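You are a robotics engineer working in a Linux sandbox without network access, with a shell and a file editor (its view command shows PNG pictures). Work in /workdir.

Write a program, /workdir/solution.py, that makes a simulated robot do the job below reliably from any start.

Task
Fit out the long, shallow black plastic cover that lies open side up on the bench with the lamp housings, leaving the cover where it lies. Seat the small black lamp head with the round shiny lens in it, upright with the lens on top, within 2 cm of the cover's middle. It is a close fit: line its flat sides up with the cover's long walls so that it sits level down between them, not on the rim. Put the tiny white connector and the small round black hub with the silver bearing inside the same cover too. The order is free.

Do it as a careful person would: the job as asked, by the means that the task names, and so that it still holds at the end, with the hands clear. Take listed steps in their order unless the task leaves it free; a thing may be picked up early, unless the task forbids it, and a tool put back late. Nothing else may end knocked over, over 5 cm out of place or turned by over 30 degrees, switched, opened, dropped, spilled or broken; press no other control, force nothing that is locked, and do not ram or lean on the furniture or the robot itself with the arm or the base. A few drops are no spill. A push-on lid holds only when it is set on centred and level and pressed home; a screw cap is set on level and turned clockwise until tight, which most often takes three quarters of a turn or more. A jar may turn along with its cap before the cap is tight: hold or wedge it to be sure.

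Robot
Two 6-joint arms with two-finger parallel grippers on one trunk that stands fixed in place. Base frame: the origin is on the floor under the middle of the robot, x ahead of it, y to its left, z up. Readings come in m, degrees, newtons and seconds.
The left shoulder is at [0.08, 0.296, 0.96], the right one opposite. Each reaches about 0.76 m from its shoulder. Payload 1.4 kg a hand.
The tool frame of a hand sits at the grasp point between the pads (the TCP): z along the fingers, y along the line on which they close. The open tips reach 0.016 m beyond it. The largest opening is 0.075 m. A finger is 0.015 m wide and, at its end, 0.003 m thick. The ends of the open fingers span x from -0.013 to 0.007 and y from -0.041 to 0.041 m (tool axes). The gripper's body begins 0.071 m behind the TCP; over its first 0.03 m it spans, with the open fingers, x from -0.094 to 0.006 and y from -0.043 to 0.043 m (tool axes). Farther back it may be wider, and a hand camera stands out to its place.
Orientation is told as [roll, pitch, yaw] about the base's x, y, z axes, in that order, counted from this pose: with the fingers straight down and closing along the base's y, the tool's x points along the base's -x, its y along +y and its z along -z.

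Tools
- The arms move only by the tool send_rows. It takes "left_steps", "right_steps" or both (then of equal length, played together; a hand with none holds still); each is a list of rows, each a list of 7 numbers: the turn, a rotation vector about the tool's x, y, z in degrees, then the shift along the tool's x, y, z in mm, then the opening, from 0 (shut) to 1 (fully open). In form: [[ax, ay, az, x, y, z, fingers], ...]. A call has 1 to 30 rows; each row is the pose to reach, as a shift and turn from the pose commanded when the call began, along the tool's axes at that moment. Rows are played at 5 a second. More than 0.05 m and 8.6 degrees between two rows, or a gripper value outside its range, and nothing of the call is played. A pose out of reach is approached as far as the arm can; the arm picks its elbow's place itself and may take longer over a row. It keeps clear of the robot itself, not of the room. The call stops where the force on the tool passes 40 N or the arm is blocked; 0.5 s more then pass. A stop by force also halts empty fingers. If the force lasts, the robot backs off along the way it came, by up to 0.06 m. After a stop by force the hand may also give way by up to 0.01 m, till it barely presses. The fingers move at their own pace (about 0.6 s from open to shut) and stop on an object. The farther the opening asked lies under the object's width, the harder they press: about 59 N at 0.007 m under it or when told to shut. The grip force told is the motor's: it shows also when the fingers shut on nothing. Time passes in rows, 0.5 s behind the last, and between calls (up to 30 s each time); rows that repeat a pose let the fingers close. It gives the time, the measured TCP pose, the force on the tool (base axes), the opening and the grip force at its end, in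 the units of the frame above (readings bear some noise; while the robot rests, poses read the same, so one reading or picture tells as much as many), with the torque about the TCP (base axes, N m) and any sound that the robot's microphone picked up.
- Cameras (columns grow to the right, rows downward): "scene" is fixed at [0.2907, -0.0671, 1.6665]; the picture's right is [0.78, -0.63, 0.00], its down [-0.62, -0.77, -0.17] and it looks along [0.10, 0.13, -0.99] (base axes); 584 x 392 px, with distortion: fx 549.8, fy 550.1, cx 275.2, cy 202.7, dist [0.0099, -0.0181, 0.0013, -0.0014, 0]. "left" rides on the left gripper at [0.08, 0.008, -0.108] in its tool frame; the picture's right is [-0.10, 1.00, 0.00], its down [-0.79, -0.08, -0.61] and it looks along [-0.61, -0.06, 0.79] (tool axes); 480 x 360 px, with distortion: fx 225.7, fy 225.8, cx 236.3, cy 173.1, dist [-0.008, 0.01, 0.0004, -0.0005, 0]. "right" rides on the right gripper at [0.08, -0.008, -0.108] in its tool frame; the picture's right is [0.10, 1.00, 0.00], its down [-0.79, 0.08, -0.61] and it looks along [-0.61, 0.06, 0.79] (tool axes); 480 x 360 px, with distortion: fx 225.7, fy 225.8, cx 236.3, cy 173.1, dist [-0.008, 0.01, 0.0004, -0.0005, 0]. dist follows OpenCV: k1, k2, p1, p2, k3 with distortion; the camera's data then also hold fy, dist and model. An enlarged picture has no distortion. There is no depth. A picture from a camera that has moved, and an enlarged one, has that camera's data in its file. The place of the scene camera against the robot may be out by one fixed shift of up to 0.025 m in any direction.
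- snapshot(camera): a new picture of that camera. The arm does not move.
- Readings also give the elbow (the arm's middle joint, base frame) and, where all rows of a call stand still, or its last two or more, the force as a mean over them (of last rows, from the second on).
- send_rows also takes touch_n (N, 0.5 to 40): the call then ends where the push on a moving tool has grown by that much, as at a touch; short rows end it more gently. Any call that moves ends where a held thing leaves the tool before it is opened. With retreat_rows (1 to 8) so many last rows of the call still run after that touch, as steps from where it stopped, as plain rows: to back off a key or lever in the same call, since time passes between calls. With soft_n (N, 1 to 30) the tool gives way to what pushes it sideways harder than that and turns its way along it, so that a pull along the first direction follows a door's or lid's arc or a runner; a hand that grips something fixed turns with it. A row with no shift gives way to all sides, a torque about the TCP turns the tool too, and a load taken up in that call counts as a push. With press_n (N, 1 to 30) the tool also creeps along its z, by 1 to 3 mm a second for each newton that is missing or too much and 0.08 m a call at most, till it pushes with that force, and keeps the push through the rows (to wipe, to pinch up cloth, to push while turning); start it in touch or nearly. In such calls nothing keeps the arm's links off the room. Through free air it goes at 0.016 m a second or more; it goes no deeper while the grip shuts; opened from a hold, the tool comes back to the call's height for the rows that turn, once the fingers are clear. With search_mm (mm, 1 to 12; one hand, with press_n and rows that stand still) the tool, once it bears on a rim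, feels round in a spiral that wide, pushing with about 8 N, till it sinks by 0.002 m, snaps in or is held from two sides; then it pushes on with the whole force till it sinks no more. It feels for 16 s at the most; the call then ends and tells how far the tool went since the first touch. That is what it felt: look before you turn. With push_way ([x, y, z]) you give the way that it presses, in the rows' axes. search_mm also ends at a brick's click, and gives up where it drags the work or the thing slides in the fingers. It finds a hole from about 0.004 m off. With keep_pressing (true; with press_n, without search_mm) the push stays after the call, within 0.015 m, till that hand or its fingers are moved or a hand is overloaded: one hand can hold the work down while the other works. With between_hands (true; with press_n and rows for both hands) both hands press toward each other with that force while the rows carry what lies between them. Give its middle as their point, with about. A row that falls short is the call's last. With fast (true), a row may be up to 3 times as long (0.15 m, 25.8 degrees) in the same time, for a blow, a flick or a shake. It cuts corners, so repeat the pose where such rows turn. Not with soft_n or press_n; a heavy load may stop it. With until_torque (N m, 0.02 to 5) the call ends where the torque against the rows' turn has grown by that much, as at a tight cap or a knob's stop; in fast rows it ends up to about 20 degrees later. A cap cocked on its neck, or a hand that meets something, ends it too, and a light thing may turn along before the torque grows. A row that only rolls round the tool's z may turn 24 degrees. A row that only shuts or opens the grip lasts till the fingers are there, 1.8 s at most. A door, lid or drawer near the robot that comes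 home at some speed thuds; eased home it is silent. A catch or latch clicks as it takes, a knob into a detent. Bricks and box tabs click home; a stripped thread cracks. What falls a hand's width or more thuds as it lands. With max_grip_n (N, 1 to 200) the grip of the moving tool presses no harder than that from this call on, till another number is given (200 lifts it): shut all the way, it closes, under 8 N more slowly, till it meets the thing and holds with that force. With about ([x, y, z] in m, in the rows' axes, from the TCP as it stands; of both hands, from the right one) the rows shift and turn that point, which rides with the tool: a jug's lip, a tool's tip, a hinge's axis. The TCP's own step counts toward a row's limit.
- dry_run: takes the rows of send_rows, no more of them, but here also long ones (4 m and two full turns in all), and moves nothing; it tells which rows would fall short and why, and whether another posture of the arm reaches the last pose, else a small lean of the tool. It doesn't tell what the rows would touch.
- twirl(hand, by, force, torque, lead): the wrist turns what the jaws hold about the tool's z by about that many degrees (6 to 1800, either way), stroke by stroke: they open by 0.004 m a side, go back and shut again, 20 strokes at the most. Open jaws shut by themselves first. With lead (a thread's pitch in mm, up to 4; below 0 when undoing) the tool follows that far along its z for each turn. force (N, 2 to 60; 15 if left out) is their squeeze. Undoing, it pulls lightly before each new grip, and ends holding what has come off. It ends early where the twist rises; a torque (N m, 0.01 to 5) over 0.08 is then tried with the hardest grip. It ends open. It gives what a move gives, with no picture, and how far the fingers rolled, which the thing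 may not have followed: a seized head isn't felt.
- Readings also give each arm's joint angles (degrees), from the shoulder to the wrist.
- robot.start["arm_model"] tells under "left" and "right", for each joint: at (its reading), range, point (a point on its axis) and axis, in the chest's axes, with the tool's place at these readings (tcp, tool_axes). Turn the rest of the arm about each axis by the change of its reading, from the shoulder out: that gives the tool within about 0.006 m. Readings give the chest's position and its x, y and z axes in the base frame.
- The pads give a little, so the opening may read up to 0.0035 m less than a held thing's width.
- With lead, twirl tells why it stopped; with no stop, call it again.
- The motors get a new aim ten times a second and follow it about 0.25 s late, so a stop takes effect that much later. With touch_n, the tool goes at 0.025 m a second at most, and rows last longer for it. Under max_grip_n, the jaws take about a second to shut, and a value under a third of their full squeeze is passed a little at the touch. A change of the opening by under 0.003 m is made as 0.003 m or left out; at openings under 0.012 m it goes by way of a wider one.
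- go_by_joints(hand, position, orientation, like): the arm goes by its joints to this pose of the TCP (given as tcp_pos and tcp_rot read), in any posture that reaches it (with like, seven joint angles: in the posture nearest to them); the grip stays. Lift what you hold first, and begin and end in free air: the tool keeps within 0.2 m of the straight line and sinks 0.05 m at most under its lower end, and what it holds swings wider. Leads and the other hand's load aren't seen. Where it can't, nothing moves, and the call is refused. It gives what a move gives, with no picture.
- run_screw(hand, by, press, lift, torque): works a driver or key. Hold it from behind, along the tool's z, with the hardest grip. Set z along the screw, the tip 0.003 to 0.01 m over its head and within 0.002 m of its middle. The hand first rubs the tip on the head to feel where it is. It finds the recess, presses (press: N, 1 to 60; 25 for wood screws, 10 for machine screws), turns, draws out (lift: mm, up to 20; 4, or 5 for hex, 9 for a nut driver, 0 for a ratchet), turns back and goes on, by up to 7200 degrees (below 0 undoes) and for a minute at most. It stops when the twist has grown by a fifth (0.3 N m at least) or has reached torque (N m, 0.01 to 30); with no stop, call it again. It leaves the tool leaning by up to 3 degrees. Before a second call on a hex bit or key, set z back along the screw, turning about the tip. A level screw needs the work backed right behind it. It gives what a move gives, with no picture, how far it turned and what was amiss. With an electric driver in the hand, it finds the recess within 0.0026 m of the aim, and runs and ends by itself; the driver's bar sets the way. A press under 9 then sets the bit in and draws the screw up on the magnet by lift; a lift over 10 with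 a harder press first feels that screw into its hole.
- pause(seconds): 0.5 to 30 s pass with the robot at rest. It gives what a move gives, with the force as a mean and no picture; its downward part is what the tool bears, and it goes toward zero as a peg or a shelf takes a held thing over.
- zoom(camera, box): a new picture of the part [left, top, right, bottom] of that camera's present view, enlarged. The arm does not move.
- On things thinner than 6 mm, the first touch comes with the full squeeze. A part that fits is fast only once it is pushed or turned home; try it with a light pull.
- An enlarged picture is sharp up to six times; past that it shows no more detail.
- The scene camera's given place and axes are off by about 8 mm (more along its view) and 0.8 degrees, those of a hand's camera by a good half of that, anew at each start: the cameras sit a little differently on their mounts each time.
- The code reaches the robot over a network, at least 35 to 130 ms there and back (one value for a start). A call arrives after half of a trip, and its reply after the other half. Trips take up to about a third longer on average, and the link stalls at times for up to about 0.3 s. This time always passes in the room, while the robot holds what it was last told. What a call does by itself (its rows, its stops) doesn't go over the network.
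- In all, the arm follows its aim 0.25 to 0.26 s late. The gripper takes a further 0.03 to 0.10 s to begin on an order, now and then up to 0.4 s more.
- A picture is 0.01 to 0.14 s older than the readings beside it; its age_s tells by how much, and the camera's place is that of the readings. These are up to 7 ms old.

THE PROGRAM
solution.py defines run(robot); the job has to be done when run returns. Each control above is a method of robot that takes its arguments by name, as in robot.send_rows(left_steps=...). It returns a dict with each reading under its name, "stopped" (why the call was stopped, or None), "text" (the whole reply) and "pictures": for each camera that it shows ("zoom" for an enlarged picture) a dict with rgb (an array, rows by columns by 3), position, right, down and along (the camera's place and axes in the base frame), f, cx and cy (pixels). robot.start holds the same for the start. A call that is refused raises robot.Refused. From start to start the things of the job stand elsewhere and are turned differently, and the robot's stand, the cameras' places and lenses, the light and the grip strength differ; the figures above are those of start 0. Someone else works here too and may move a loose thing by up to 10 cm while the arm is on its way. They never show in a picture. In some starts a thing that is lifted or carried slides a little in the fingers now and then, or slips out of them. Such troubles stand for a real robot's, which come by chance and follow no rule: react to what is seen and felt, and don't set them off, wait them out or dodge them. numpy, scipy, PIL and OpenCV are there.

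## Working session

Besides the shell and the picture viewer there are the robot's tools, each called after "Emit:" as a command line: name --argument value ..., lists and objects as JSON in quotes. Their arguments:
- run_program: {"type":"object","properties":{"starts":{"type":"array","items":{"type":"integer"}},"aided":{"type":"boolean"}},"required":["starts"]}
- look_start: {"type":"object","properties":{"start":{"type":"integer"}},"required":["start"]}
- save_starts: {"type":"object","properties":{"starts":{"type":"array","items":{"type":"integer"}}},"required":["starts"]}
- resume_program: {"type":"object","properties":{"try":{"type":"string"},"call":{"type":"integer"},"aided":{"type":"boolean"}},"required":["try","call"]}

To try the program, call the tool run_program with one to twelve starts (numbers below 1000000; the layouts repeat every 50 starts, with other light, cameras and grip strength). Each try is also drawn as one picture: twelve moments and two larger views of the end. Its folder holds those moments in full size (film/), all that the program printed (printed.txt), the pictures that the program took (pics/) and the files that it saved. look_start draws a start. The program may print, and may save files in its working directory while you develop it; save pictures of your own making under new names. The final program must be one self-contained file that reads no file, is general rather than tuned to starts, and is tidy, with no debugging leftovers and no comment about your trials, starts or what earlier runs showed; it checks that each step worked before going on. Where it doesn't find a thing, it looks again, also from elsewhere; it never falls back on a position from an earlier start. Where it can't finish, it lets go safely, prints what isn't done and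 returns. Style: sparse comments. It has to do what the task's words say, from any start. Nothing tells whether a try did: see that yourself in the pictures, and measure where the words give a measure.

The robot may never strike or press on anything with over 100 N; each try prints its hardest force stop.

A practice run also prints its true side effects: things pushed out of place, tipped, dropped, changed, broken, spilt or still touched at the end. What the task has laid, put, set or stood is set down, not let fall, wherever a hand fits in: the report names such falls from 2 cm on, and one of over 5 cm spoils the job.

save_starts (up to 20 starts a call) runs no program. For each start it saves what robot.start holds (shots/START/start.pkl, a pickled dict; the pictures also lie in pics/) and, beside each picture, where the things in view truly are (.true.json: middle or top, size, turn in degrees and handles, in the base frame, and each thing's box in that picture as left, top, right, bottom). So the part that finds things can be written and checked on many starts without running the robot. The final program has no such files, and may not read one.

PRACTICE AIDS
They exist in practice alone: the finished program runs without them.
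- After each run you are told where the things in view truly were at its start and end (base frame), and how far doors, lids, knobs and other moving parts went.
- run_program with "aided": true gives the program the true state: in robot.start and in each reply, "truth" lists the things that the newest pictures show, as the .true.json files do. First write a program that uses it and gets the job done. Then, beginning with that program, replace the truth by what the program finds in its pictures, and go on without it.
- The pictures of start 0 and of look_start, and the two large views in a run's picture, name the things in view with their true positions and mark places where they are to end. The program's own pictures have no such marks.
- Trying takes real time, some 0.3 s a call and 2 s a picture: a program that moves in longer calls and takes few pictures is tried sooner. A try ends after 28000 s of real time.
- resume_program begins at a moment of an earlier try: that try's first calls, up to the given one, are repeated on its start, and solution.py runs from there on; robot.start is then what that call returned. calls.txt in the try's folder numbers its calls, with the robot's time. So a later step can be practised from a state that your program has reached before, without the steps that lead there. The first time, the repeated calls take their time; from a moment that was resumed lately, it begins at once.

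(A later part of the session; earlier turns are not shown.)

```bash
cd /workdir && cat src/e_arm.py src/f_scene.py
```

```text
# ---------------------------------------------------------------- the arms

BRISK, SLOW, GENTLE = 28 * MM, 14 * MM, 5 * MM
# The height of the fingertips on a part, its width, the range of openings that is a sound grip on it,
# the opening before it is taken, how much wider the jaws go to let go of it, and their force.
Grip = namedtuple("Grip", "tips width sound opening release force")
GRIPS = {"lamp": Grip(26 * MM, 56 * MM, (52 * MM, 59 * MM), 75 * MM, 12 * MM, 40),
         "hub": Grip(12 * MM, 31 * MM, (28 * MM, 41 * MM), 52 * MM, 13 * MM, 30),
         "connector": Grip(0.0, 12 * MM, (4 * MM, 19 * MM), 24 * MM, 8 * MM, 10)}


def steps_along(path, pace, angle=6 * DEG):
    for A, B in zip(path, path[1:]):
        count = int(max(distance(A, B) / pace, np.linalg.norm(turn_between(A, B)) / angle)) + 1
        yield from (between(A, B, k / count) for k in range(1, count + 1))


class Arm:
    """Moves one hand to poses in the bench's map, whatever its motors read."""

    def __init__(self, robot, hand):
        self.robot, self.hand = robot, hand
        self.take_reading(robot.start)
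        self.command = self.read
        self.mount = self.mount_as_read = inverse(self.read) @ View.of(robot.start["pictures"][hand]).T
        self.twist, self.offset = np.eye(3), np.zeros(3)
        self.doubt = spread(tilt=3.5, yaw=3.5, across=14, height=12)
        # Each joint's command must lead by its sag, and by its friction in the way that it moves.
        self.sag, self.way = np.zeros(6), np.zeros(6)
        self.friction = np.array([0.2, 0.8, 0.35, 0.18, 0.18, 0.18]) * DEG
        self.jaws = 1.0
        self.load = self.grip = None

    def take_reading(self, reply):
        roll, pitch, yaw = np.radians(reply[self.hand + "_tcp_rot"])
        self.read = tool_pose(reply[self.hand + "_tcp_pos"], yaw, -pitch, roll)
        self.opening = reply[self.hand + "_opening"]

    @property
    def pose(self):
        return pose(self.read[:3, :3] @ self.twist, self.read[:3, 3] + self.offset)

    def as_read(self, T):
        return pose(T[:3, :3] @ self.twist.T, T[:3, 3] - self.offset)

    def joints(self, T):
        return joints_for(self.hand, T)[0]

    def strain(self, T):
        return strain(self.hand, self.as_read(T))

    def station(self, azimuth, heading=0.0, lean=25 * DEG):
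        """A pose high above everything on the bench."""
        position = arm_base(self.hand) + [0.3 * np.cos(azimuth), 0.3 * np.sin(azimuth), 0.06]
        return tool_pose(position, azimuth + heading, lean)

    def azimuth_of(self, T):
        x, y, _ = T[:3, 3] - arm_base(self.hand)
        return np.arctan2(y, x)

    def send(self, commands, **options):
        for first in range(0, len(commands), 30):
            batch = commands[first:first + 30]
            moves = [inverse(self.command) @ T for T in batch]
            rows = [[*Rotation.from_matrix(M[:3, :3]).as_rotvec(degrees=True).tolist(), *(M[:3, 3] / MM).tolist(),
                     float(self.jaws)] for M in moves]
            before = self.read
            reply = self.robot.send_rows(**{self.hand + "_steps": rows}, **options)
            self.take_reading(reply)
            way, angle = distance(before, self.read) / MM, np.linalg.norm(turn_between(before, self.read)) / DEG
            slip, drift = 0.2 + way / 200 + angle / 40, 1 + way / 30 + angle / 15
            self.doubt = self.doubt + spread(tilt=slip, yaw=slip, across=drift, height=0.7 * drift)
            self.command = self.read if reply["stopped"] else batch[-1]
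            self.check_grip()
            if reply["stopped"]:
                raise Setback(f"the {self.hand} arm stopped: {reply['stopped']}")

    def check_grip(self):
        if self.load and self.opening < 0.6 * GRIPS[self.load].sound[0]:
            lost, self.load = self.load, None
            raise Setback(f"the {lost} is not in the hand")

    def follow(self, path, pace=SLOW, free=True):
        """Runs through the poses. Moves in free air also teach the joints' sag and friction."""
        start = anchor = self.joints(self.read)
        lead, commands = self.joints(self.command) - start, [self.command]
        for T in steps_along([self.read] + [self.as_read(T) for T in path], pace):
            q = self.joints(T)
            moving = abs(q - anchor) > 0.08 * DEG
            self.way, anchor = np.where(moving, np.sign(q - anchor), self.way), np.where(moving, q, anchor)
            lead = np.where(moving, self.sag + self.way * self.friction, lead)
            commands.append(pose_for(self.hand, q + lead))
        self.send(list(steps_along(commands, 48 * MM, 8 * DEG)) + commands[-1:])
        if free:
            short = np.clip(q - self.joints(self.read), -0.8 * DEG, 0.8 * DEG) * (abs(anchor - start) > 0.5 * DEG)
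            self.sag += 0.4 * short
            self.friction[:2] = np.clip(self.friction + 0.15 * self.way * short, 0.1 * DEG, 1.2 * DEG)[:2]

    def trim(self, point, shift):
        """Moves a point of the hand a little sideways by the wrist alone, which sticks least."""
        q = self.joints(self.command)
        here, *there = (apply(pose_for(self.hand, q + 1e-3 * dq), point)[:2] for dq in [0, *np.eye(6)[3:5]])
        step = np.r_[0, 0, 0, np.linalg.solve(np.transpose(there - here) / 1e-3, shift[:2]), 0]
        way = np.where(abs(step) > 0.1 * DEG, np.sign(step), self.way)
        self.send([pose_for(self.hand, q + step + (way - self.way) * self.friction)] * 2)
        self.way = way

    def relax(self):
        """Stops pressing on whatever the hand touches, without moving."""
        self.way = np.zeros(6)
        self.send([pose_for(self.hand, self.joints(self.read) + self.sag)] * 2)

    def set_jaws(self, opening, **options):
        self.jaws = np.clip(opening / FULL_OPENING, 0, 1)
        self.send([self.command] * 5, **options)

    def swing_to(self, azimuth):
        here = self.azimuth_of(self.pose)
        count = int(abs(azimuth - here) / (15 * DEG)) + 2
        self.follow([self.station(a) for a in np.linspace(here, azimuth, count)], BRISK)

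    def park(self):
        """From a pose that is clear of the things, out of the scene camera's way."""
        aside = SIDE[self.hand] * 45 * DEG
        self.swing_to(aside)
        self.command = self.as_read(self.station(aside))
        reply = self.robot.go_by_joints(hand=self.hand, position=self.command[:3, 3].tolist(),
                                        orientation=np.degrees(angles_of(self.command)).tolist())
        self.take_reading(reply)

    def calibrate(self):
        """Finds how the camera sits on the hand from how it sees the fingers."""
        shots = []
        for opening in (0.0, FULL_OPENING / 2, FULL_OPENING):
            self.set_jaws(opening)
            view, shape = zoom(self.robot, self.hand, [125, 115, 355, 287]), hand_shape(self.opening)
            view.T = self.mount
            shots.append((view, shape, view.shows(shape.edges.mean(1), 5)))
        hand, score = search(lambda poses, blur: np.mean([edge_scores(*shot, poses, blur) for shot in shots], 0),
                             pose(), spread(tilt=0.2, yaw=0.2, across=4.5, height=4.5), trust=300)
        self.mount = inverse(hand) @ self.mount
        return score

    def in_the_way(self):
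        parts = [(hand_shape(self.opening), self.pose)]
        return parts + [(SHAPES[self.load], self.pose @ self.grip)] if self.load else parts

    def hidden_in(self, view, things=()):
        """The pixels of a hand picture that show the hand, its load or one of the things."""
        return grown(sum(view.silhouette(*part) for part in [*self.in_the_way(), *things]) > 0, 5)

    def look(self, bench, things):
        """A hand picture with its true pose; that pose also corrects the hand's own."""
        for _ in range(4):
            view = View.of(self.robot.snapshot(camera=self.hand)["pictures"][self.hand])
            if distance(view.T, self.read @ self.mount_as_read) < 2.5 * MM:
                break
            self.take_reading(self.robot.pause(seconds=1))
        view.T = self.pose @ self.mount
        arm = view.eye - self.pose[:3, 3]
        view.doubt = recentred(self.doubt, arm)
        if locate(view, bench, self.hidden_in(view, things)):
            self.correct(view.T @ inverse(self.mount))
            self.doubt = recentred(view.doubt, -arm)
        return view

    def correct(self, T):
        self.twist, self.offset = self.read[:3, :3].T @ T[:3, :3], T[:3, 3] - self.read[:3, 3]


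# ---------------------------------------------------------------- the scene

PARTS = ("connector", "hub", "lamp")
HEIGHT = {"connector": 6 * MM, "hub": 29 * MM, "lamp": 56 * MM}
ROUGHLY = {"cover": spread(yaw=2, across=3), "lamp": spread(yaw=10, across=2),
           "hub": spread(across=2), "connector": spread(yaw=12, across=1.5)}
NEARLY = {"cover": spread(yaw=1, across=2), "lamp": spread(yaw=2, across=2),
          "hub": spread(across=2), "connector": spread(yaw=4, across=1.5, height=1)}
CONVINCING = {"cover": 0.45, "lamp": 0.48, "hub": 0.44, "connector": 0.42}


def askew(name, tilt, height):
    """The uncertainty of a thing that may lie tilted, while the place of its top is known."""
    return recentred(spread(tilt=tilt, height=height), np.array([0, 0, -HEIGHT[name]]))


class Scene:
    """What lies where, in the scene camera's map."""

    def __init__(self, robot):
        self.robot, self.things, self.housings = robot, {}, Housings()
        self.bench = self.camera_rise = None
        self.homes, self.mishaps, self.level_enough = {}, [], 5 * DEG

    def shapes(self, but=None):
        return [(SHAPES[name], T) for name, T in self.things.items() if name != but]

    def in_cover(self, T):
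        return inverse(self.things["cover"]) @ T

    def is_inside(self, T):
        return "cover" in self.things and np.all(abs(self.in_cover(T)[:2, 3]) < (95 * MM, 30 * MM))

    def settled(self, name, T):
        """How a part comes to lie that is let go at T in the cover."""
        x, y, _ = self.in_cover(T)[:3, 3]
        if name == "hub" and x < 30 * MM:
            # It is too wide for the floor beside the rib, and leans on it.
            return self.things["cover"] @ pose(turn([-np.sign(y) * 18 * DEG, 0, 0]), (x, np.sign(y) * 11 * MM, 10 * MM))
        return raised(T, BENCH + {"connector": FLOOR, "hub": RING, "lamp": RIB}[name] - T[2, 3])

    def is_done(self, name):
        if name not in self.things or not self.is_inside(self.things[name]):
            return False
        T = self.in_cover(self.things[name])
        x, y, z = T[:3, 3]
        if name == "lamp":
            square = abs(wrapped(yaw_of(T), np.pi / 2)) < 7 * DEG
            return abs(x) < 17 * MM and abs(y) < 7 * MM and z < 18.5 * MM and tilt_of(T) < self.level_enough and square
        # Until the lamp head is in, the others have to leave room for it.
        lamp_is_in = "lamp" in self.things and self.is_inside(self.things["lamp"])
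        if name == "hub":
            return z < 21 * MM and abs(y) < 17 * MM and (lamp_is_in or not -37 * MM < x < 54 * MM)
        return z < 10 * MM and (lamp_is_in or abs(y) > 8 * MM or not -34 * MM < x < 48 * MM)

    def is_loose(self, name):
        """Whether a part lies in or on the cover, where it need not be level."""
        return name != "cover" and "cover" in self.things and np.all(
            abs(self.in_cover(self.things[name])[:2, 3]) < np.add((100 * MM, 35 * MM), GRIPS[name].width / 2 - 3 * MM))

    def leeway(self, name, times=1):
        """How far a thing may be from where it was last seen."""
        cov = NEARLY[name] + spread(across=3 * (times - 1))
        return cov + askew(name, 2 * times, 1.5) if self.is_loose(name) else cov

    def track(self, view, name):
        """Looks for a thing where it was last."""
        T = self.things[name]
        if not self.is_loose(name):
            T = upright(*T[:2, 3], yaw_of(T))
        T, score = fit(view, name, T, self.leeway(name), self.shapes(but=name))
        if score > CONVINCING[name]:
            self.things[name] = T
        elif not (name in PARTS and self.is_done(name) and self.is_screened(view, name)):
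            del self.things[name]

    def find(self, view, name, hidden=()):
        """Looks for a thing on the mat as far as that is known, and then on the rest of the bench."""
        free = COARSE.seen(view, BENCH)
        if name != "cover":
            for shape, T in [*self.shapes(but="cover"), *hidden]:
                free &= ~grown(COARSE.project(view, view.silhouette(shape, T) > 0, BENCH + HEIGHT[name]), 1)
        near = grown(self.bench.mat, 35 if name == "cover" else 15)
        for area, caution in ((near, 0.0), (self.bench.outskirts & ~near, 0.12)):
            if (area & free).any():
                found = [fit(view, name, *self.supposed(view, name, T), [*self.shapes(), *hidden])
                         for T in guesses(view, name, area & free)]
                T, score = max(found, key=second, default=(None, 0.0))
                if score > CONVINCING[name] + caution:
                    self.things[name] = T
                    return

    def supposed(self, view, name, T):
        """The pose and doubt from which to fit a thing that seems to stand at T."""
        ray = np.r_[0, 0, 0, (T[:3, 3] - view.eye) / (view.eye[2] - BENCH)]
        if self.camera_rise is None:
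            return T, ROUGHLY[name] + np.outer(ray, ray) * (20 * MM) ** 2
        if name == "cover" or not self.is_inside(T):
            return T, ROUGHLY[name]
        return self.settled(name, shifted(T, -ray[3:] * (FLOOR if name == "connector" else RIB))), ROUGHLY[name] + askew(name, 8, 2)

    def missing(self):
        return [name for name in SHAPES if name not in self.things]

    def survey(self):
        view = mosaic(self.robot, "scene", 3)
        if self.camera_rise is None:
            # The cover's known size tells how high the camera truly hangs.
            self.bench = Bench(view)
            self.find(view, "cover")
            self.camera_rise = BENCH - self.things["cover"][2, 3] if self.things else 0.0
        view.T = raised(view.T, self.camera_rise)
        self.bench = Bench(view)
        for name in SHAPES:
            if name in self.things:
                self.track(view, name)
        for name in self.missing():
            self.find(view, name)
        covered = sum((view.silhouette(*part) for part in self.shapes()), np.zeros(view.size[::-1], np.uint8))
        self.bench.leave_out(grown(COARSE.project(view, covered > 0, BENCH), 2))
        self.housings.add(view, self.bench, covered > 0)

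    def is_screened(self, view, name):
        corners = apply(self.things[name], SHAPES[name].solids[-1])
        hidden = [shape.hides(T, corners, view.eye) for shape, T in self.shapes(but=name)]
        return np.any(hidden) or not view.shows(corners).all()
```

```bash
cd /workdir && cat src/g_plan.py
```

```text
# ---------------------------------------------------------------- planning

Plan = namedtuple("Plan", "cost arm name hold onto spot via height")
LEANS = np.arange(5, 61, 5) * DEG
FINGERTIP = np.array([6, 0, 16]) * MM
HOVER, OVER_RIM, OVER_LAMP = 100 * MM, 38 * MM, 74 * MM
FOOTPRINTS = {"lamp": [(oblong(28, 28, 4), 56 * MM)], "hub": [(circle(20), 8 * MM), (circle(15), 29 * MM)],
              "connector": [(oblong(9, 6), 6 * MM)]}
# Spots in the cover: x, y and height in mm, and how much is against each.
SPOTS = {"hub": [(x, y, 13, cost) for x, cost in [(-44, 0), (-40, 2)] for y in (-9, 9)] + [(60, 0, 17, 20)],
         "connector": [(x, y, z, cost + 1.5 * (z > 3)) for x, cost in [(-49, 0), (-80, 1), (-15, 1.5), (25, 1.5)]
                       for y in (-17, 17) for z in (3, 12)]}

# The cost of each degree by which a part is tipped on its way.
TIPPING = {"connector": 0.0, "hub": 0.3, "lamp": 100.0}


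def hand_balls(opening):
    """Balls (x, y, z, radius) in the tool frame that fill the fingers, the gripper and the camera."""
    finger = [(3, 1.5, 13, 2), (-6, 2, 12, 2), (2, 3, 0, 4), (-12, 3, 0, 4), (0, 5, -14, 6), (-22, 5, -14, 6),
              (-2, 8, -32, 9), (-40, 8, -32, 9), (-6, 12, -52, 13), (-35, 12, -52, 13), (-65, 12, -52, 13)]
    body = [(x, y, -92, 26) for x in (-20, -70) for y in (-40, 0, 40)]
    body += [(-44, 0, -130, 45), (-44, 0, -180, 62), (80, 0, -108, 22), (45, 0, -118, 20)]
    return np.array([(x, side * (y + opening / MM / 2), z, r) for x, y, z, r in finger for side in (-1, 1)] + body) * MM


def backed_off(arm, T, height):
    """Straight up until the fingers are clear, then also toward the shoulder."""
    azimuth, back = arm.azimuth_of(T), 0.5 * max(0.0, height - 45 * MM)
    return shifted(T, (-back * np.cos(azimuth), -back * np.sin(azimuth), height))


def grasp(name, T, heading, lean):
    heading, behind = heading - yaw_of(T), (7 - 10 * lean) * MM
    tip = np.array([-behind * np.cos(heading), -behind * np.sin(heading), GRIPS[name].tips])
    return T @ tool_pose(tip, heading, lean) @ pose(position=-FINGERTIP)


def crowding(gap):
    return np.inf if gap < 1 * MM else 2 * (3 * MM / gap) ** 2


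class Planner:
    """Picks the hand, the grasp, the spot and the way for one part."""

    def __init__(self, scene, name):
        self.scene, self.name, self.grip = scene, name, GRIPS[name]
        cover = scene.things["cover"]
        walls = COARSE.outline(cover, oblong(99, 34, 20, 4)) & ~COARSE.outline(cover, oblong(96, 31, 17, 4))
        bosses = COARSE.outline(cover, circle(19, 60)) & ~COARSE.outline(cover, circle(16, 60))
        bosses |= COARSE.outline(cover, circle(4, -70))
        masks = [(walls, RIM), (bosses, RING), (COARSE.outline(cover, oblong(50, 0, x=-15)), RIB)]
        masks += [(grown(scene.housings.mask, 8), 0.21), (scene.bench.coloured, 21 * MM)]
        masks += [(COARSE.outline(T, outline), top + T[2, 3] - BENCH) for other, T in scene.things.items()
                  if other not in (name, "cover") for outline, top in FOOTPRINTS[other]]
        self.gaps = np.dstack([gaps_to(mask) for mask, _ in masks])
        self.tops = BENCH + np.array([top for _, top in masks])
        self.corners = np.insert(np.concatenate(SHAPES[name].solids), 3, 0, axis=1)

    def gap(self, balls, poses, with_cover=True):
        points = np.array([apply(T, balls[:, :3]) for T in poses])
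        across, above = COARSE.read(self.gaps, points), points[..., 2:] - self.tops
        gaps = np.where(across > 0, np.hypot(across, np.maximum(above, 0)), above)[..., 0 if with_cover else 3:].min(-1)
        gaps = np.where(balls[:, 3] > 15 * MM, np.minimum(gaps, points[..., 2] - BENCH), gaps)
        return (gaps - balls[:, 3]).min()

    def effort(self, arm, tool, opening):
        """The cost of bringing the hand to a pose and away from it."""
        way = [backed_off(arm, tool, height) for height in (0, 15 * MM, 45 * MM, HOVER)]
        hardest = arm.strain(tool)
        if hardest > 1.2:
            return np.inf
        way += [between(way[-1], arm.station(arm.azimuth_of(tool)), share) for share in (0.25, 0.5)]
        hardest = max(hardest, arm.strain(way[2]) - 0.2)
        camera = tool @ arm.mount
        rays = np.array([(u, v, 1) for u in np.linspace(-0.9, 0.9, 7) for v in (-0.7, -0.5, -0.3)]) @ camera[:3, :3].T
        ground = camera[:3, 3] + rays * (BENCH - camera[2, 3]) / np.minimum(rays[:, 2:], -0.01)
        blind = max(0.0, 1 - 2 * COARSE.read(self.scene.bench.usable, ground).mean())
        failed = sum(distance(T, tool) < 25 * MM and np.linalg.norm(turn_between(T, tool)) < 12 * DEG for T in self.scene.mishaps)
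        return 2 * hardest**2 + crowding(self.gap(hand_balls(opening), way)) + blind**2 + failed

    def headings(self, arm, T, square):
        if square:
            return yaw_of(T) + np.arange(4) * np.pi / 2
        return arm.azimuth_of(T) + np.arange(-75, 76, 15) * DEG

    def pickup(self, arm, T, lean):
        """The best grasp with that lean, and its cost."""
        options = []
        for k, heading in enumerate(self.headings(arm, T, self.name != "hub")):
            tool = grasp(self.name, T, heading, lean)
            cost = self.effort(arm, tool, self.grip.opening)
            if self.name == "connector":
                cost += 2.5 * (k % 2) + (lean / (25 * DEG)) ** 2
            options.append((cost, tool))
        return min(options, key=first)

    def seats(self):
        """Places in the cover, each with its cost."""
        scene = self.scene
        if self.name == "lamp":
            hub = scene.in_cover(scene.things["hub"])[0, 3] / MM if scene.is_done("hub") else -44
            spots = [(np.clip((hub + 60) / 2, 0, 10) if hub < 0 else 0, 0, RIB / MM, 0)]
        else:
            spots = SPOTS[self.name]
        if self.name == "hub" and scene.is_done("connector"):
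            # The hub is not to lie on the connector.
            beneath = scene.in_cover(scene.things["connector"])[:2, 3] / MM
            spots = [(x, y, z, cost + 4 * (np.hypot(*beneath - (x, y)) < 20)) for x, y, z, cost in spots]
        return [(cost, scene.things["cover"] @ upright(x * MM, y * MM, 0, z * MM)) for x, y, z, cost in spots]

    def stopovers(self, arms):
        """Free places on the mat from which the cover is easier to reach."""
        inland, found = shrunk(self.scene.bench.mat, 20), []
        for x in np.arange(0.34, 0.56, 0.03):
            for y in np.arange(-0.12, 0.2, 0.03):
                T = upright(x, y, 0)
                if COARSE.read(inland, T[:3, 3]) and distance(T, self.scene.things[self.name]) > 0.06:
                    hard = sum(arm.strain(grasp(self.name, T, arm.azimuth_of(T), 30 * DEG)) ** 2 for arm in arms)
                    near = crowding((self.gap(self.corners, [T]) - 15 * MM) / 5)
                    found.append((np.inf if self.scene.is_inside(T) else hard + near + distance(T, self.scene.things["cover"]), T))
        return sorted(found, key=first)[:6]

    def landings(self, arm, lean, places, hold_of):
        for cost, T in places:
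            for k, heading in enumerate(self.headings(arm, T, self.name == "lamp")):
                tool = grasp(self.name, T, heading, lean)
                effort = self.effort(arm, tool, self.grip.width + self.grip.release)
                if np.isfinite(effort):
                    snug = self.gap(self.corners, [tool @ hold_of], with_cover=self.name == "connector") + 3 * MM
                    # Fingers on the lamp head's wall sides steady it as they open.
                    yield cost + effort + crowding(snug) + 2 * (self.name == "lamp" and k % 2), tool

    def way(self, arm, start, end, hold):
        """The cheapest way of carrying the part: its cost, a pose on the way, and the height."""
        sideways = np.cross(end[:3, 3] - start[:3, 3], (0, 0, 1)) / (distance(start, end) + 1e-6)
        balls, options = hand_balls(self.grip.width), []
        for height in (OVER_RIM, OVER_LAMP):
            ends = [raised(T, BENCH + height - (T @ inverse(hold))[2, 3]) for T in (start, end)]
            for share, offset in [(0.5, 0)] + [(s, o) for s in (0.2, 0.5, 0.8) for o in (-0.12, -0.06, 0.06, 0.12)]:
                via = shifted(between(*ends, share), offset * sideways)
                tools = list(steps_along([ends[0], via, ends[1]], 20 * MM, 15 * DEG))
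                loads = [T @ inverse(hold) for T in tools]
                gap = min(self.gap(balls, tools), self.gap(self.corners, loads))
                off_mat = 1 - COARSE.read(self.scene.bench.mat, [T[:3, 3] for T in loads]).mean()
                cost = crowding(gap / 2) + arm.strain(via) ** 2 + 3 * abs(offset) + 3 * off_mat + 2.5 * (height > OVER_RIM)
                options.append((cost, via @ inverse(hold), height))
        return min(options, key=first)

    def best(self, arms, thing, places, onto):
        pairs = []
        for arm in arms:
            pickups = [self.pickup(arm, thing, lean) for lean in LEANS]
            for lean in LEANS:
                tipping = TIPPING[self.name] * abs(LEANS - lean) / DEG
                effort, start = min(((cost + extra, T) for (cost, T), extra in zip(pickups, tipping)), key=first)
                if effort < 100:
                    ends = sorted(self.landings(arm, lean, places, inverse(start) @ thing), key=first)
                    pairs += [(effort + cost + ((lean / DEG - 22) / 22) ** 2, arm, start, end) for cost, end in ends[:2]]
        plans = []
        for cost, arm, start, end in sorted(pairs, key=first)[:6]:
            if not plans or cost < min(plan.cost for plan in plans) - 0.4:
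                hold = inverse(thing) @ start
                toil, via, height = self.way(arm, start, end, hold)
                spot = end @ inverse(hold)
                plans.append(Plan(cost + toil, arm, self.name, hold, onto, self.scene.in_cover(spot) if onto else spot, via, height))
        return min((plan for plan in plans if np.isfinite(plan.cost)), key=lambda plan: plan.cost, default=None)


def cheapest(scene, arms, name):
    """The cost of bringing a part in, directly or by way of a stopover, and the first step of that."""
    planner, thing = Planner(scene, name), scene.things[name]
    direct = planner.best(arms, thing, planner.seats(), "cover")
    options = [(direct.cost if direct else np.inf, direct)]
    if options[0][0] > 5:
        relay = planner.best(arms, thing, planner.stopovers(arms), None)
        onward = relay and planner.best(arms, relay.spot, planner.seats(), "cover")
        if onward:
            options.append((relay.cost + onward.cost + 2, relay))
    return min(options, key=first)


def next_plan(scene, arms, names):
    """The first part that is easy to bring in, else the least hard one."""
    options = [(np.inf, None)]
    for name in names:
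        cost, plan = cheapest(scene, arms, name)
        if plan and name == "lamp" and len(names) > 1:
            # The lamp head goes first only if the others are then easier to bring in.
            later = copy(scene)
            later.things = dict(scene.things, lamp=scene.things["cover"] @ upright(8 * MM, 0, 0, RIB))
            cost = min(100, 2 + max(cheapest(later, arms, other)[0] for other in names[:-1]))
        options.append((cost, plan))
        if cost < 8:
            break
    return min(options, key=first)[1]
```

```bash
cd /workdir && cat src/h_job.py src/z_debug.py
```

```text
# ---------------------------------------------------------------- the job

TO_WALL, OFF_WALL = 7 * MM, 4 * DEG
# The height from which a part may be let go in the cover.
LOW_ENOUGH = {"connector": 16 * MM, "hub": 20 * MM, "lamp": 18.5 * MM}
TRUE_ENOUGH = {"connector": 5 * DEG, "hub": 3 * DEG, "lamp": 2.2 * DEG}


class Errand:
    """One part taken by one hand to one place."""

    def __init__(self, scene, plan):
        self.scene, self.plan, self.arm, self.name = scene, plan, plan.arm, plan.name
        self.grip, self.surveyed, self.origin = GRIPS[plan.name], dict(scene.things), None

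    def look(self, landmark=None, insist=False):
        """Corrects the hand's pose, the load's seat in it and the landmark's place from one picture."""
        view = self.arm.look(self.scene.bench, self.scene.shapes())
        if landmark:
            leeway = spread(yaw=0.3, across=0.6) if landmark == "cover" else self.scene.leeway(landmark)
            wider = leeway + spread(yaw=1, across=2) if landmark == "cover" else self.scene.leeway(landmark, 3)
            score = self.sight(view, landmark, self.surveyed[landmark], [leeway, wider])
            # The hand and its load may hide most of the cover.
            if score < (0.33 * insist if landmark == "cover" else CONVINCING[landmark]):
                raise Setback(f"the {landmark} is not where it was")
        # The connector has no room to slide, and its white is lost against a light background.
        if self.arm.load in ("hub", "lamp"):
            self.check_load(view, spread(across=1, height=4), gain=0.1)

    def sight(self, view, name, T, leeways):
        """Looks for a thing near T, and farther from it unless it is plainly there. Tells its score."""
        near = view if name == "cover" else close_up(self.arm.robot, self.arm.hand, view, SHAPES[name], T, 20 * MM)
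        doubt, fits = recentred(view.doubt, T[:3, 3] - view.eye), []
        for leeway in leeways:
            seen, score = fit(near, name, T, leeway + doubt, self.arm.in_the_way() + self.scene.shapes(but=name))
            fits.append((score - 0.04 * len(fits), seen, leeway))
            if score > 0.62:
                break
        score, seen, leeway = max(fits, key=first)
        if score >= CONVINCING[name]:
            # The surprise is shared between the thing and the camera, by how unsure each was.
            surprise = np.r_[turn_between(T, seen), seen[:3, 3] - T[:3, 3]]
            self.scene.things[name] = nudged(T, leeway @ np.linalg.solve(leeway + doubt, surprise))
            view.T = self.scene.things[name] @ inverse(seen) @ view.T
            self.arm.correct(view.T @ inverse(self.arm.mount))
        return max(score, 0.0)

    def check_load(self, view, sliding, gain):
        """Follows the load where it has clearly slid in the fingers."""
        arm, T = self.arm, self.arm.pose @ self.arm.grip
        near = close_up(arm.robot, arm.hand, view, SHAPES[self.name], T, 12 * MM)
        (_, still), (seen, slid) = (fit(near, self.name, T, cov, arm.in_the_way()[:1])
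                                    for cov in (spread(across=0.4, height=0.4), sliding))
        if slid > max(still + gain, CONVINCING[self.name] + 0.1):
            arm.grip = inverse(arm.pose) @ seen

    @property
    def point(self):
        """The point of the hand that has to get to the goal: the load's foot, or else the fingertips."""
        return self.arm.grip[:3, 3] if self.arm.load else FINGERTIP

    def miss(self, goal):
        return apply(goal(), self.point) - apply(self.arm.pose, self.point)

    def steer(self, goal, landmark, within, above=4 * MM):
        """Moves to a goal that each look may change, until the hand is there or a little above."""
        for attempt in range(7):
            miss, askew = self.miss(goal), np.linalg.norm(turn_between(goal(), self.arm.pose))
            aside, patience = np.hypot(*miss[:2]), 1 + attempt / 6
            if aside > 6 * MM or askew > TRUE_ENOUGH[self.name] * patience or not -above * patience < miss[2] < 4 * MM * patience:
                self.arm.follow([goal()], free=attempt == 0)
            elif aside > within * patience:
                self.arm.trim(self.point, miss)
            else:
                return
            self.look(landmark)
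        raise Setback(f"the {self.arm.hand} hand does not get to its place")

    def sink(self, goal, landmark):
        """Lowers the hand to a goal at which it rests on something. Tells how far above it stays."""
        for push in (1.5 * MM, 4 * MM):
            self.arm.follow([shifted(self.arm.pose, self.miss(goal) - (0, 0, push))], GENTLE, free=False)
            self.look(landmark)
            if self.miss(goal)[2] > -1.5 * MM:
                break
        return -self.miss(goal)[2]

    def pick_up(self):
        arm, name, things = self.arm, self.name, self.scene.things

        def goal(height=0.0):
            return lambda: backed_off(arm, things[name] @ self.plan.hold, height)

        arm.swing_to(arm.azimuth_of(goal()()))
        lengthwise = name == "connector" and abs(self.plan.hold[0, 1]) > 0.7
        opening = self.grip.opening + 7 * MM * lengthwise
        arm.set_jaws(opening)
        self.look()
        arm.follow([goal(HOVER)()], BRISK)
        self.look(name)
        self.steer(goal(HEIGHT[name] - self.grip.tips + 15 * MM), name, 2.5 * MM, above=10 * MM)
        if self.grip.tips:
            self.steer(goal(), name, 2 * MM)
        else:
            self.steer(goal(5 * MM), name, 1.2 * MM, above=3 * MM)
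            if self.sink(goal(), name) > 4.5 * MM:
                raise Setback(f"the fingers do not get down to the {name}")
            arm.relax()
            # Fingers that shut fast would flick it away.
            for force in (2, 6):
                arm.set_jaws(0, max_grip_n=force)
        arm.set_jaws(0, max_grip_n=self.grip.force)
        if not self.grip.sound[0] < arm.opening < self.grip.sound[1]:
            arm.set_jaws(opening)
            raise Setback(f"the fingers get no sound grip on the {name}")
        # The closing fingers square and centre the part.
        self.origin = things.pop(name)
        arm.load, arm.grip = name, pose(self.plan.hold[:3, :3].T, (inverse(arm.pose) @ self.origin)[:3, 3] * (1, 0, 1))
        from_cover = self.scene.is_inside(self.origin)
        if not from_cover:
            self.scene.homes[name] = self.origin
        view = arm.look(self.scene.bench, self.scene.shapes())
        self.check_load(view, spread(across=2.5, height=3 if from_cover else 0.5), gain=0.04)

    def carry(self, start, end):
        """Lifts the load clear and brings it over the end, watching it on the way."""
        path = [raised(T, BENCH + self.plan.height - T[2, 3]) for T in (start, self.plan.via, end)]
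        for T in [path[0], *steps_along(path, 90 * MM, 45 * DEG)]:
            self.arm.follow([T @ inverse(self.arm.grip)])
            self.look()

    def bringing(self, spot, shift=(0, 0, 0)):
        """The goal of the hand that has its load at a spot."""
        return lambda: shifted(spot(), shift) @ inverse(self.arm.grip)

    def set_on_bench(self, T):
        self.steer(self.bringing(lambda: T, (0, 0, 15 * MM)), None, 4 * MM, above=15 * MM)
        self.sink(self.bringing(lambda: T), None)

    def set_in_cover(self):
        def at(spot, shift=(0, 0, 0)):
            return self.bringing(lambda: self.scene.things["cover"] @ shifted(spot, shift))

        def height():
            return (self.arm.pose @ self.arm.grip)[2, 3] - BENCH

        self.look("cover", insist=True)
        spot, side = self.plan.spot, np.zeros(3)
        if self.name == "lamp":
            # On the narrow rib it stays level only against a long wall, toward which it tips a little.
            side[1] = -np.sign(self.scene.things["cover"][:3, 1] @ (self.arm.pose[:3, 3] - arm_base(self.arm.hand)))
            spot = nudged(spot, (side[1] * OFF_WALL, 0, 0, 0, 0, 0))
        goal = at(spot, side * TO_WALL)
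        for _ in range(3):
            self.steer(at(spot, (0, 0, RIM + 10 * MM - spot[2, 3])), "cover", 1.2 * MM, above=10 * MM)
            inside = at(spot, (0, 0, RING - spot[2, 3]))
            self.arm.follow([shifted(self.arm.pose, self.miss(inside))], GENTLE, free=False)
            self.look("cover")
            self.adjust(goal if height() < RIM - 1.5 * MM else inside)
            self.sink(goal if height() < RIM - 1.5 * MM else at(spot), "cover")
            if height() < max(LOW_ENOUGH[self.name], spot[2, 3] + 3 * MM):
                if self.name == "lamp":
                    self.adjust(goal)
                return
        raise Setback(f"the {self.name} does not go down into its place")

    def adjust(self, goal):
        if np.hypot(*self.miss(goal)[:2]) > 1.5 * MM:
            self.arm.trim(self.point, self.miss(goal))
            self.look("cover")

    def let_go(self):
        arm = self.arm
        self.scene.things[self.name] = arm.pose @ arm.grip
        arm.load = None
        if self.name != "lamp":
            arm.relax()
        arm.set_jaws(arm.opening + self.grip.release)

    def run(self):
        plan = self.plan
        self.pick_up()
        if plan.onto:
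            self.carry(self.origin, self.scene.things[plan.onto] @ plan.spot)
            self.set_in_cover()
        else:
            self.carry(self.origin, plan.spot)
            self.set_on_bench(plan.spot)
        self.let_go()

    def give_up(self):
        """Takes a part that is still in the hand back to its place on the bench, or at least sets it down."""
        arm = self.arm
        self.scene.mishaps.append(arm.pose)
        with noting_trouble(arm.robot):
            if arm.load and self.name in self.scene.homes:
                home = upright(*self.scene.homes[self.name][:2, 3], yaw_of(self.origin))
                self.carry(arm.pose @ arm.grip, home)
                self.set_on_bench(home)
                self.let_go()
        with noting_trouble(arm.robot):
            if arm.load:
                here = arm.pose @ arm.grip
                self.sink(self.bringing(lambda: here, (0, 0, BENCH - here[2, 3])), None)
        if arm.load:
            self.let_go()

    def withdraw(self):
        arm, scene, name = self.arm, self.scene, self.name
        for _ in range(3):
            with noting_trouble(arm.robot):
                if arm.pose[2, 3] < BENCH + 0.1:
                    arm.follow([backed_off(arm, arm.pose, height) for height in (45 * MM, 70 * MM)])
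                    if name in scene.things and self.origin is not None and scene.is_inside(scene.things[name]):
                        scene.things[name] = scene.settled(name, scene.things[name])
                        leeways = [NEARLY[name] + spread(tilt=k, across=k, height=k / 2) for k in (3, 7)]
                        self.sight(arm.look(scene.bench, scene.shapes()), name, scene.things[name], leeways)
                return arm.park()


@contextmanager
def noting_trouble(robot):
    try:
        yield
    except (Setback, robot.Refused) as trouble:
        print(trouble)


class Job:
    def __init__(self, robot):
        self.robot, self.scene, self.arms = robot, Scene(robot), [Arm(robot, hand) for hand in SIDE]

    def left_to_do(self):
        return [name for name in PARTS if not self.scene.is_done(name)]

    def look_round(self, azimuths):
        """Sees the housings, and whatever the scene camera missed, from above the bench."""
        scene = self.scene
        for arm in self.arms:
            for azimuth in azimuths:
                arm.swing_to(azimuth * DEG * -SIDE[arm.hand])
                view = arm.look(scene.bench, scene.shapes())
                scene.housings.add(view, scene.bench, arm.hidden_in(view, scene.shapes()))
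                if scene.missing():
                    sharp = mosaic(self.robot, arm.hand, 2)
                    sharp.T = view.T
                    for name in scene.missing():
                        scene.find(sharp, name, arm.in_the_way())
            arm.park()

    def prepare(self):
        for arm in self.arms:
            arm.park()
            arm.calibrate()
        self.scene.survey()
        self.look_round((10, 40))

    def take_step(self):
        if self.scene.missing():
            self.look_round((-15, 10, 35, 55))
        names = [name for name in self.left_to_do() if name in self.scene.things]
        plan = next_plan(self.scene, self.arms, names) if "cover" in self.scene.things else None
        if plan is None:
            return False
        errand = Errand(self.scene, plan)
        try:
            errand.run()
        except (Setback, self.robot.Refused) as trouble:
            print(trouble)
            errand.give_up()
        errand.withdraw()
        self.scene.survey()
        if plan.name == "lamp" and self.scene.is_inside(self.scene.things.get("lamp", pose())):
            # Seating it anew seldom gets it much more level, so each round asks a little less.
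            self.scene.level_enough = min(self.scene.level_enough + 1.5 * DEG, 10 * DEG)
        return True


def run(robot):
    job = Job(robot)
    with noting_trouble(robot):
        job.prepare()
        for _ in range(12):
            if not job.left_to_do() or not job.take_step():
                break
    print("not done: " + ", ".join(job.left_to_do()) if job.left_to_do() else "done")




# ================================================================ DEBUG (not in the final program)
import pickle, time, traceback
np.set_printoptions(suppress=True, precision=1, linewidth=200)
_LOG = open("log.txt", "w"); _PICS = []; _STATE = {"t": 0, "truth": {}}
_NAMES = {'black yoke cover': 'cover', 'lamp head': 'lamp', 'red-dot spindle hub': 'hub', 'dropped connector': 'connector', 'insulating tape': 'tape'}
def log(*a):
    _LOG.write("%6.1f " % _STATE["t"] + " ".join(str(x) for x in a) + "\n"); _LOG.flush()
def ps(T):
    return "%s r%s" % (T[:3, 3] * 1000 - [0, 0, 750], Rotation.from_matrix(T[:3, :3]).as_euler("xyz", degrees=True))
def ts(T):
    return "%s r%s" % (T[:3, 3] * 1000 - [0, 0, 750], np.degrees(angles_of(T)))
def _keep(view, items, label):
    im = (255 * (np.clip(view.rgb[:, :, ::-1], 0, 255) / 255.) ** 0.7).astype(np.uint8).copy()
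    _PICS.append(dict(label=label, jpg=cv2.imencode(".jpg", np.clip(view.rgb[:, :, ::-1], 0, 255).astype(np.uint8), [1, 95])[1], f=view.f, centre=view.centre, T=view.T, doubt=view.doubt, times=view.times, items=items))
    return len(_PICS) - 1
class _Robot:
    def __init__(s, r): s._r = r
    def __getattr__(s, n):
        f = getattr(s._r, n)
        if not callable(f) or n == "Refused": return f
        def g(**k):
            r = f(**k)
            _STATE["t"] = r.get("t", _STATE["t"]); _STATE["last"] = r; _STATE["calls"] = _STATE.get("calls", 0) + 1
            for t in r.get("truth", []) or []:
                if t["name"] in _NAMES: _STATE["truth"][_NAMES[t["name"]]] = t
            if r.get("stopped"): log("STOPPED", r["stopped"])
            if r.get("sound") or r.get("sounds"): log("SOUND", r.get("sound"), r.get("sounds"))
            return r
        return g
def _tr(name):
    t = _STATE["truth"].get(name)
    if t is None: return ""
    c = _STATE["truth"].get("cover"); rel = ""
    if c and name != "cover":
        p = apply(inverse(upright(*c["centre"][:2], c["yaw"] * DEG)), t["centre"]) * 1000
        if abs(p[0]) < 110 and abs(p[1]) < 45: rel = " rel %s" % p
    return "| true %s yaw %s tilt %s z %s%s" % (np.array(t["centre"][:2]) * 1000, t["yaw"], t["tilt"], np.array(t["foot_top_z"]) * 1000 - 750, rel)
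def _wrap(owner, name, after):
    f = owner[name] if isinstance(owner, dict) else getattr(owner, name)
    def g(*a, **k):
        r = f(*a, **k); after(r, *a, **k); return r
    if isinstance(owner, dict): owner[name] = g
    else: setattr(owner, name, g)
def _after_fit(r, view, name, T, cov, others=()):
    if _STATE.get("finding"):
        _STATE["finding"].append(round(float(r[1]), 2)); return
    k = _keep(view, [(name, T, r[0], cov)], "%s %.2f" % (name, r[1])) if view.times == 1 else -1
    if k >= 0: _PICS[k]["others"] = [(sh.solids, W) for sh, W in others]
    log("   fit #%d %s %.2f %s moved %s %s" % (k, name, r[1], ps(r[0]), (r[0][:3, 3] - T[:3, 3]) * 1000, _tr(name)))
_wrap(globals(), "fit", _after_fit)
_find = Scene.find
def _dfind(s, view, name, *a, **k):
    _STATE["finding"] = [0]; _find(s, view, name, *a, **k); r = s.things.get(name)
    log("  find", name, sorted(_STATE["finding"])[::-1][:7], None if r is None else ps(r), _tr(name)); _STATE["finding"] = None
    return r
Scene.find = _dfind
_wrap(globals(), "mosaic", lambda r, *a: log("mosaic #%d" % _keep(r, [], "mosaic")))
_locate = locate
def locate(view, bench, hidden):
    before = view.T; ok = _locate(view, bench, hidden)
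    k = -1 if ok else _keep(view, [], "locate failed")
    log("  locate", ok, k, "shift", (view.T[:3, 3] - before[:3, 3]) * 1000, "turn", np.degrees(turn_between(before, view.T)), "sd", np.sqrt(np.diag(view.doubt)) / [DEG, DEG, DEG, MM, MM, MM])
    return ok
def _after_follow(r, arm, path, *a, **k):
    log(" move #%d" % _STATE["calls"], arm.hand[0], ts(path[-1]), "miss", (arm.pose[:3, 3] - path[-1][:3, 3]) * 1000, np.degrees(turn_between(path[-1], arm.pose)), "open %.1f" % (arm.opening * 1000), "F", _STATE["last"].get(arm.hand + "_wrist_force"))
_wrap(Arm, "follow", _after_follow)
_wrap(Arm, "trim", lambda r, arm, p, sh: log(" trim", sh * 1000))
_wrap(Arm, "set_jaws", lambda r, arm, o, **k: log(" jaws", o, arm.opening, _STATE["last"].get(arm.hand + "_finger_force")))
_wrap(Arm, "calibrate", lambda r, arm: log("calibrate", arm.hand, r, arm.mount[:3, 3] * 1000))
_wrap(Errand, "sink", lambda r, *a: log(" sink short %.1f" % (r * 1000)))
_wrap(Errand, "let_go", lambda r, e: log("LETGO", e.name, ps(raised(e.scene.in_cover(e.scene.things[e.name]), 0.75)), _tr(e.name)))
_wrap(Errand, "check_load", lambda r, e, *a, **k: log("   grip", e.arm.grip[:3, 3] * 1000, "in cover", ps(raised(e.scene.in_cover(e.arm.pose @ e.arm.grip), 0.75))))
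def _after_survey(r, s):
    log("survey", {n: bool(s.is_done(n)) for n in PARTS}, "rise", s.camera_rise)
    for n, T in s.things.items(): log("   ", n, ps(T), ps(raised(s.in_cover(T), 0.75)) if "cover" in s.things else "", _tr(n))
_wrap(Scene, "survey", _after_survey)
def _after_plan(p, scene, arms, *a):
    if p is None: return log("NO PLAN")
    G = scene.things[p.name] @ p.hold
    log("PLAN", p.name, p.arm.hand, "cost %.1f" % p.cost, ts(G), p.onto, p.spot[:3, 3] * 1000, "height", p.height, "via", p.via[:2, 3])
    _STATE.setdefault("maps", []).append(dict(things=dict(scene.things), housings=np.packbits(scene.housings.mask), mat=np.packbits(scene.bench.mat), usable=np.packbits(scene.bench.usable), coloured=np.packbits(scene.bench.coloured), arms=[(a.twist, a.offset, a.mount) for a in arms]))
_wrap(globals(), "next_plan", _after_plan)
_wrap(Planner, "best", lambda r, p, arms, thing, places, onto: log("  option", p.name, onto, r and "%s %.1f %s" % (r.arm.hand, r.cost, r.spot[:3, 3] * 1000)))
_print = print
def print(*a):
    log("PRINT", *a); _print("%.0f" % _STATE["t"], *a)
_run = run
def run(robot):
    t0 = time.time()
    try:
        _run(_Robot(robot))
    except Exception:
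        log(traceback.format_exc()); _print(traceback.format_exc()[-600:])
    finally:
        for n in ("cover",) + PARTS: log("END", n, _tr(n))
        log("real", time.time() - t0, "calls", _STATE.get("calls"))
        pickle.dump(dict(pics=_PICS, maps=_STATE.get("maps")), open("log.pkl", "wb"))
```

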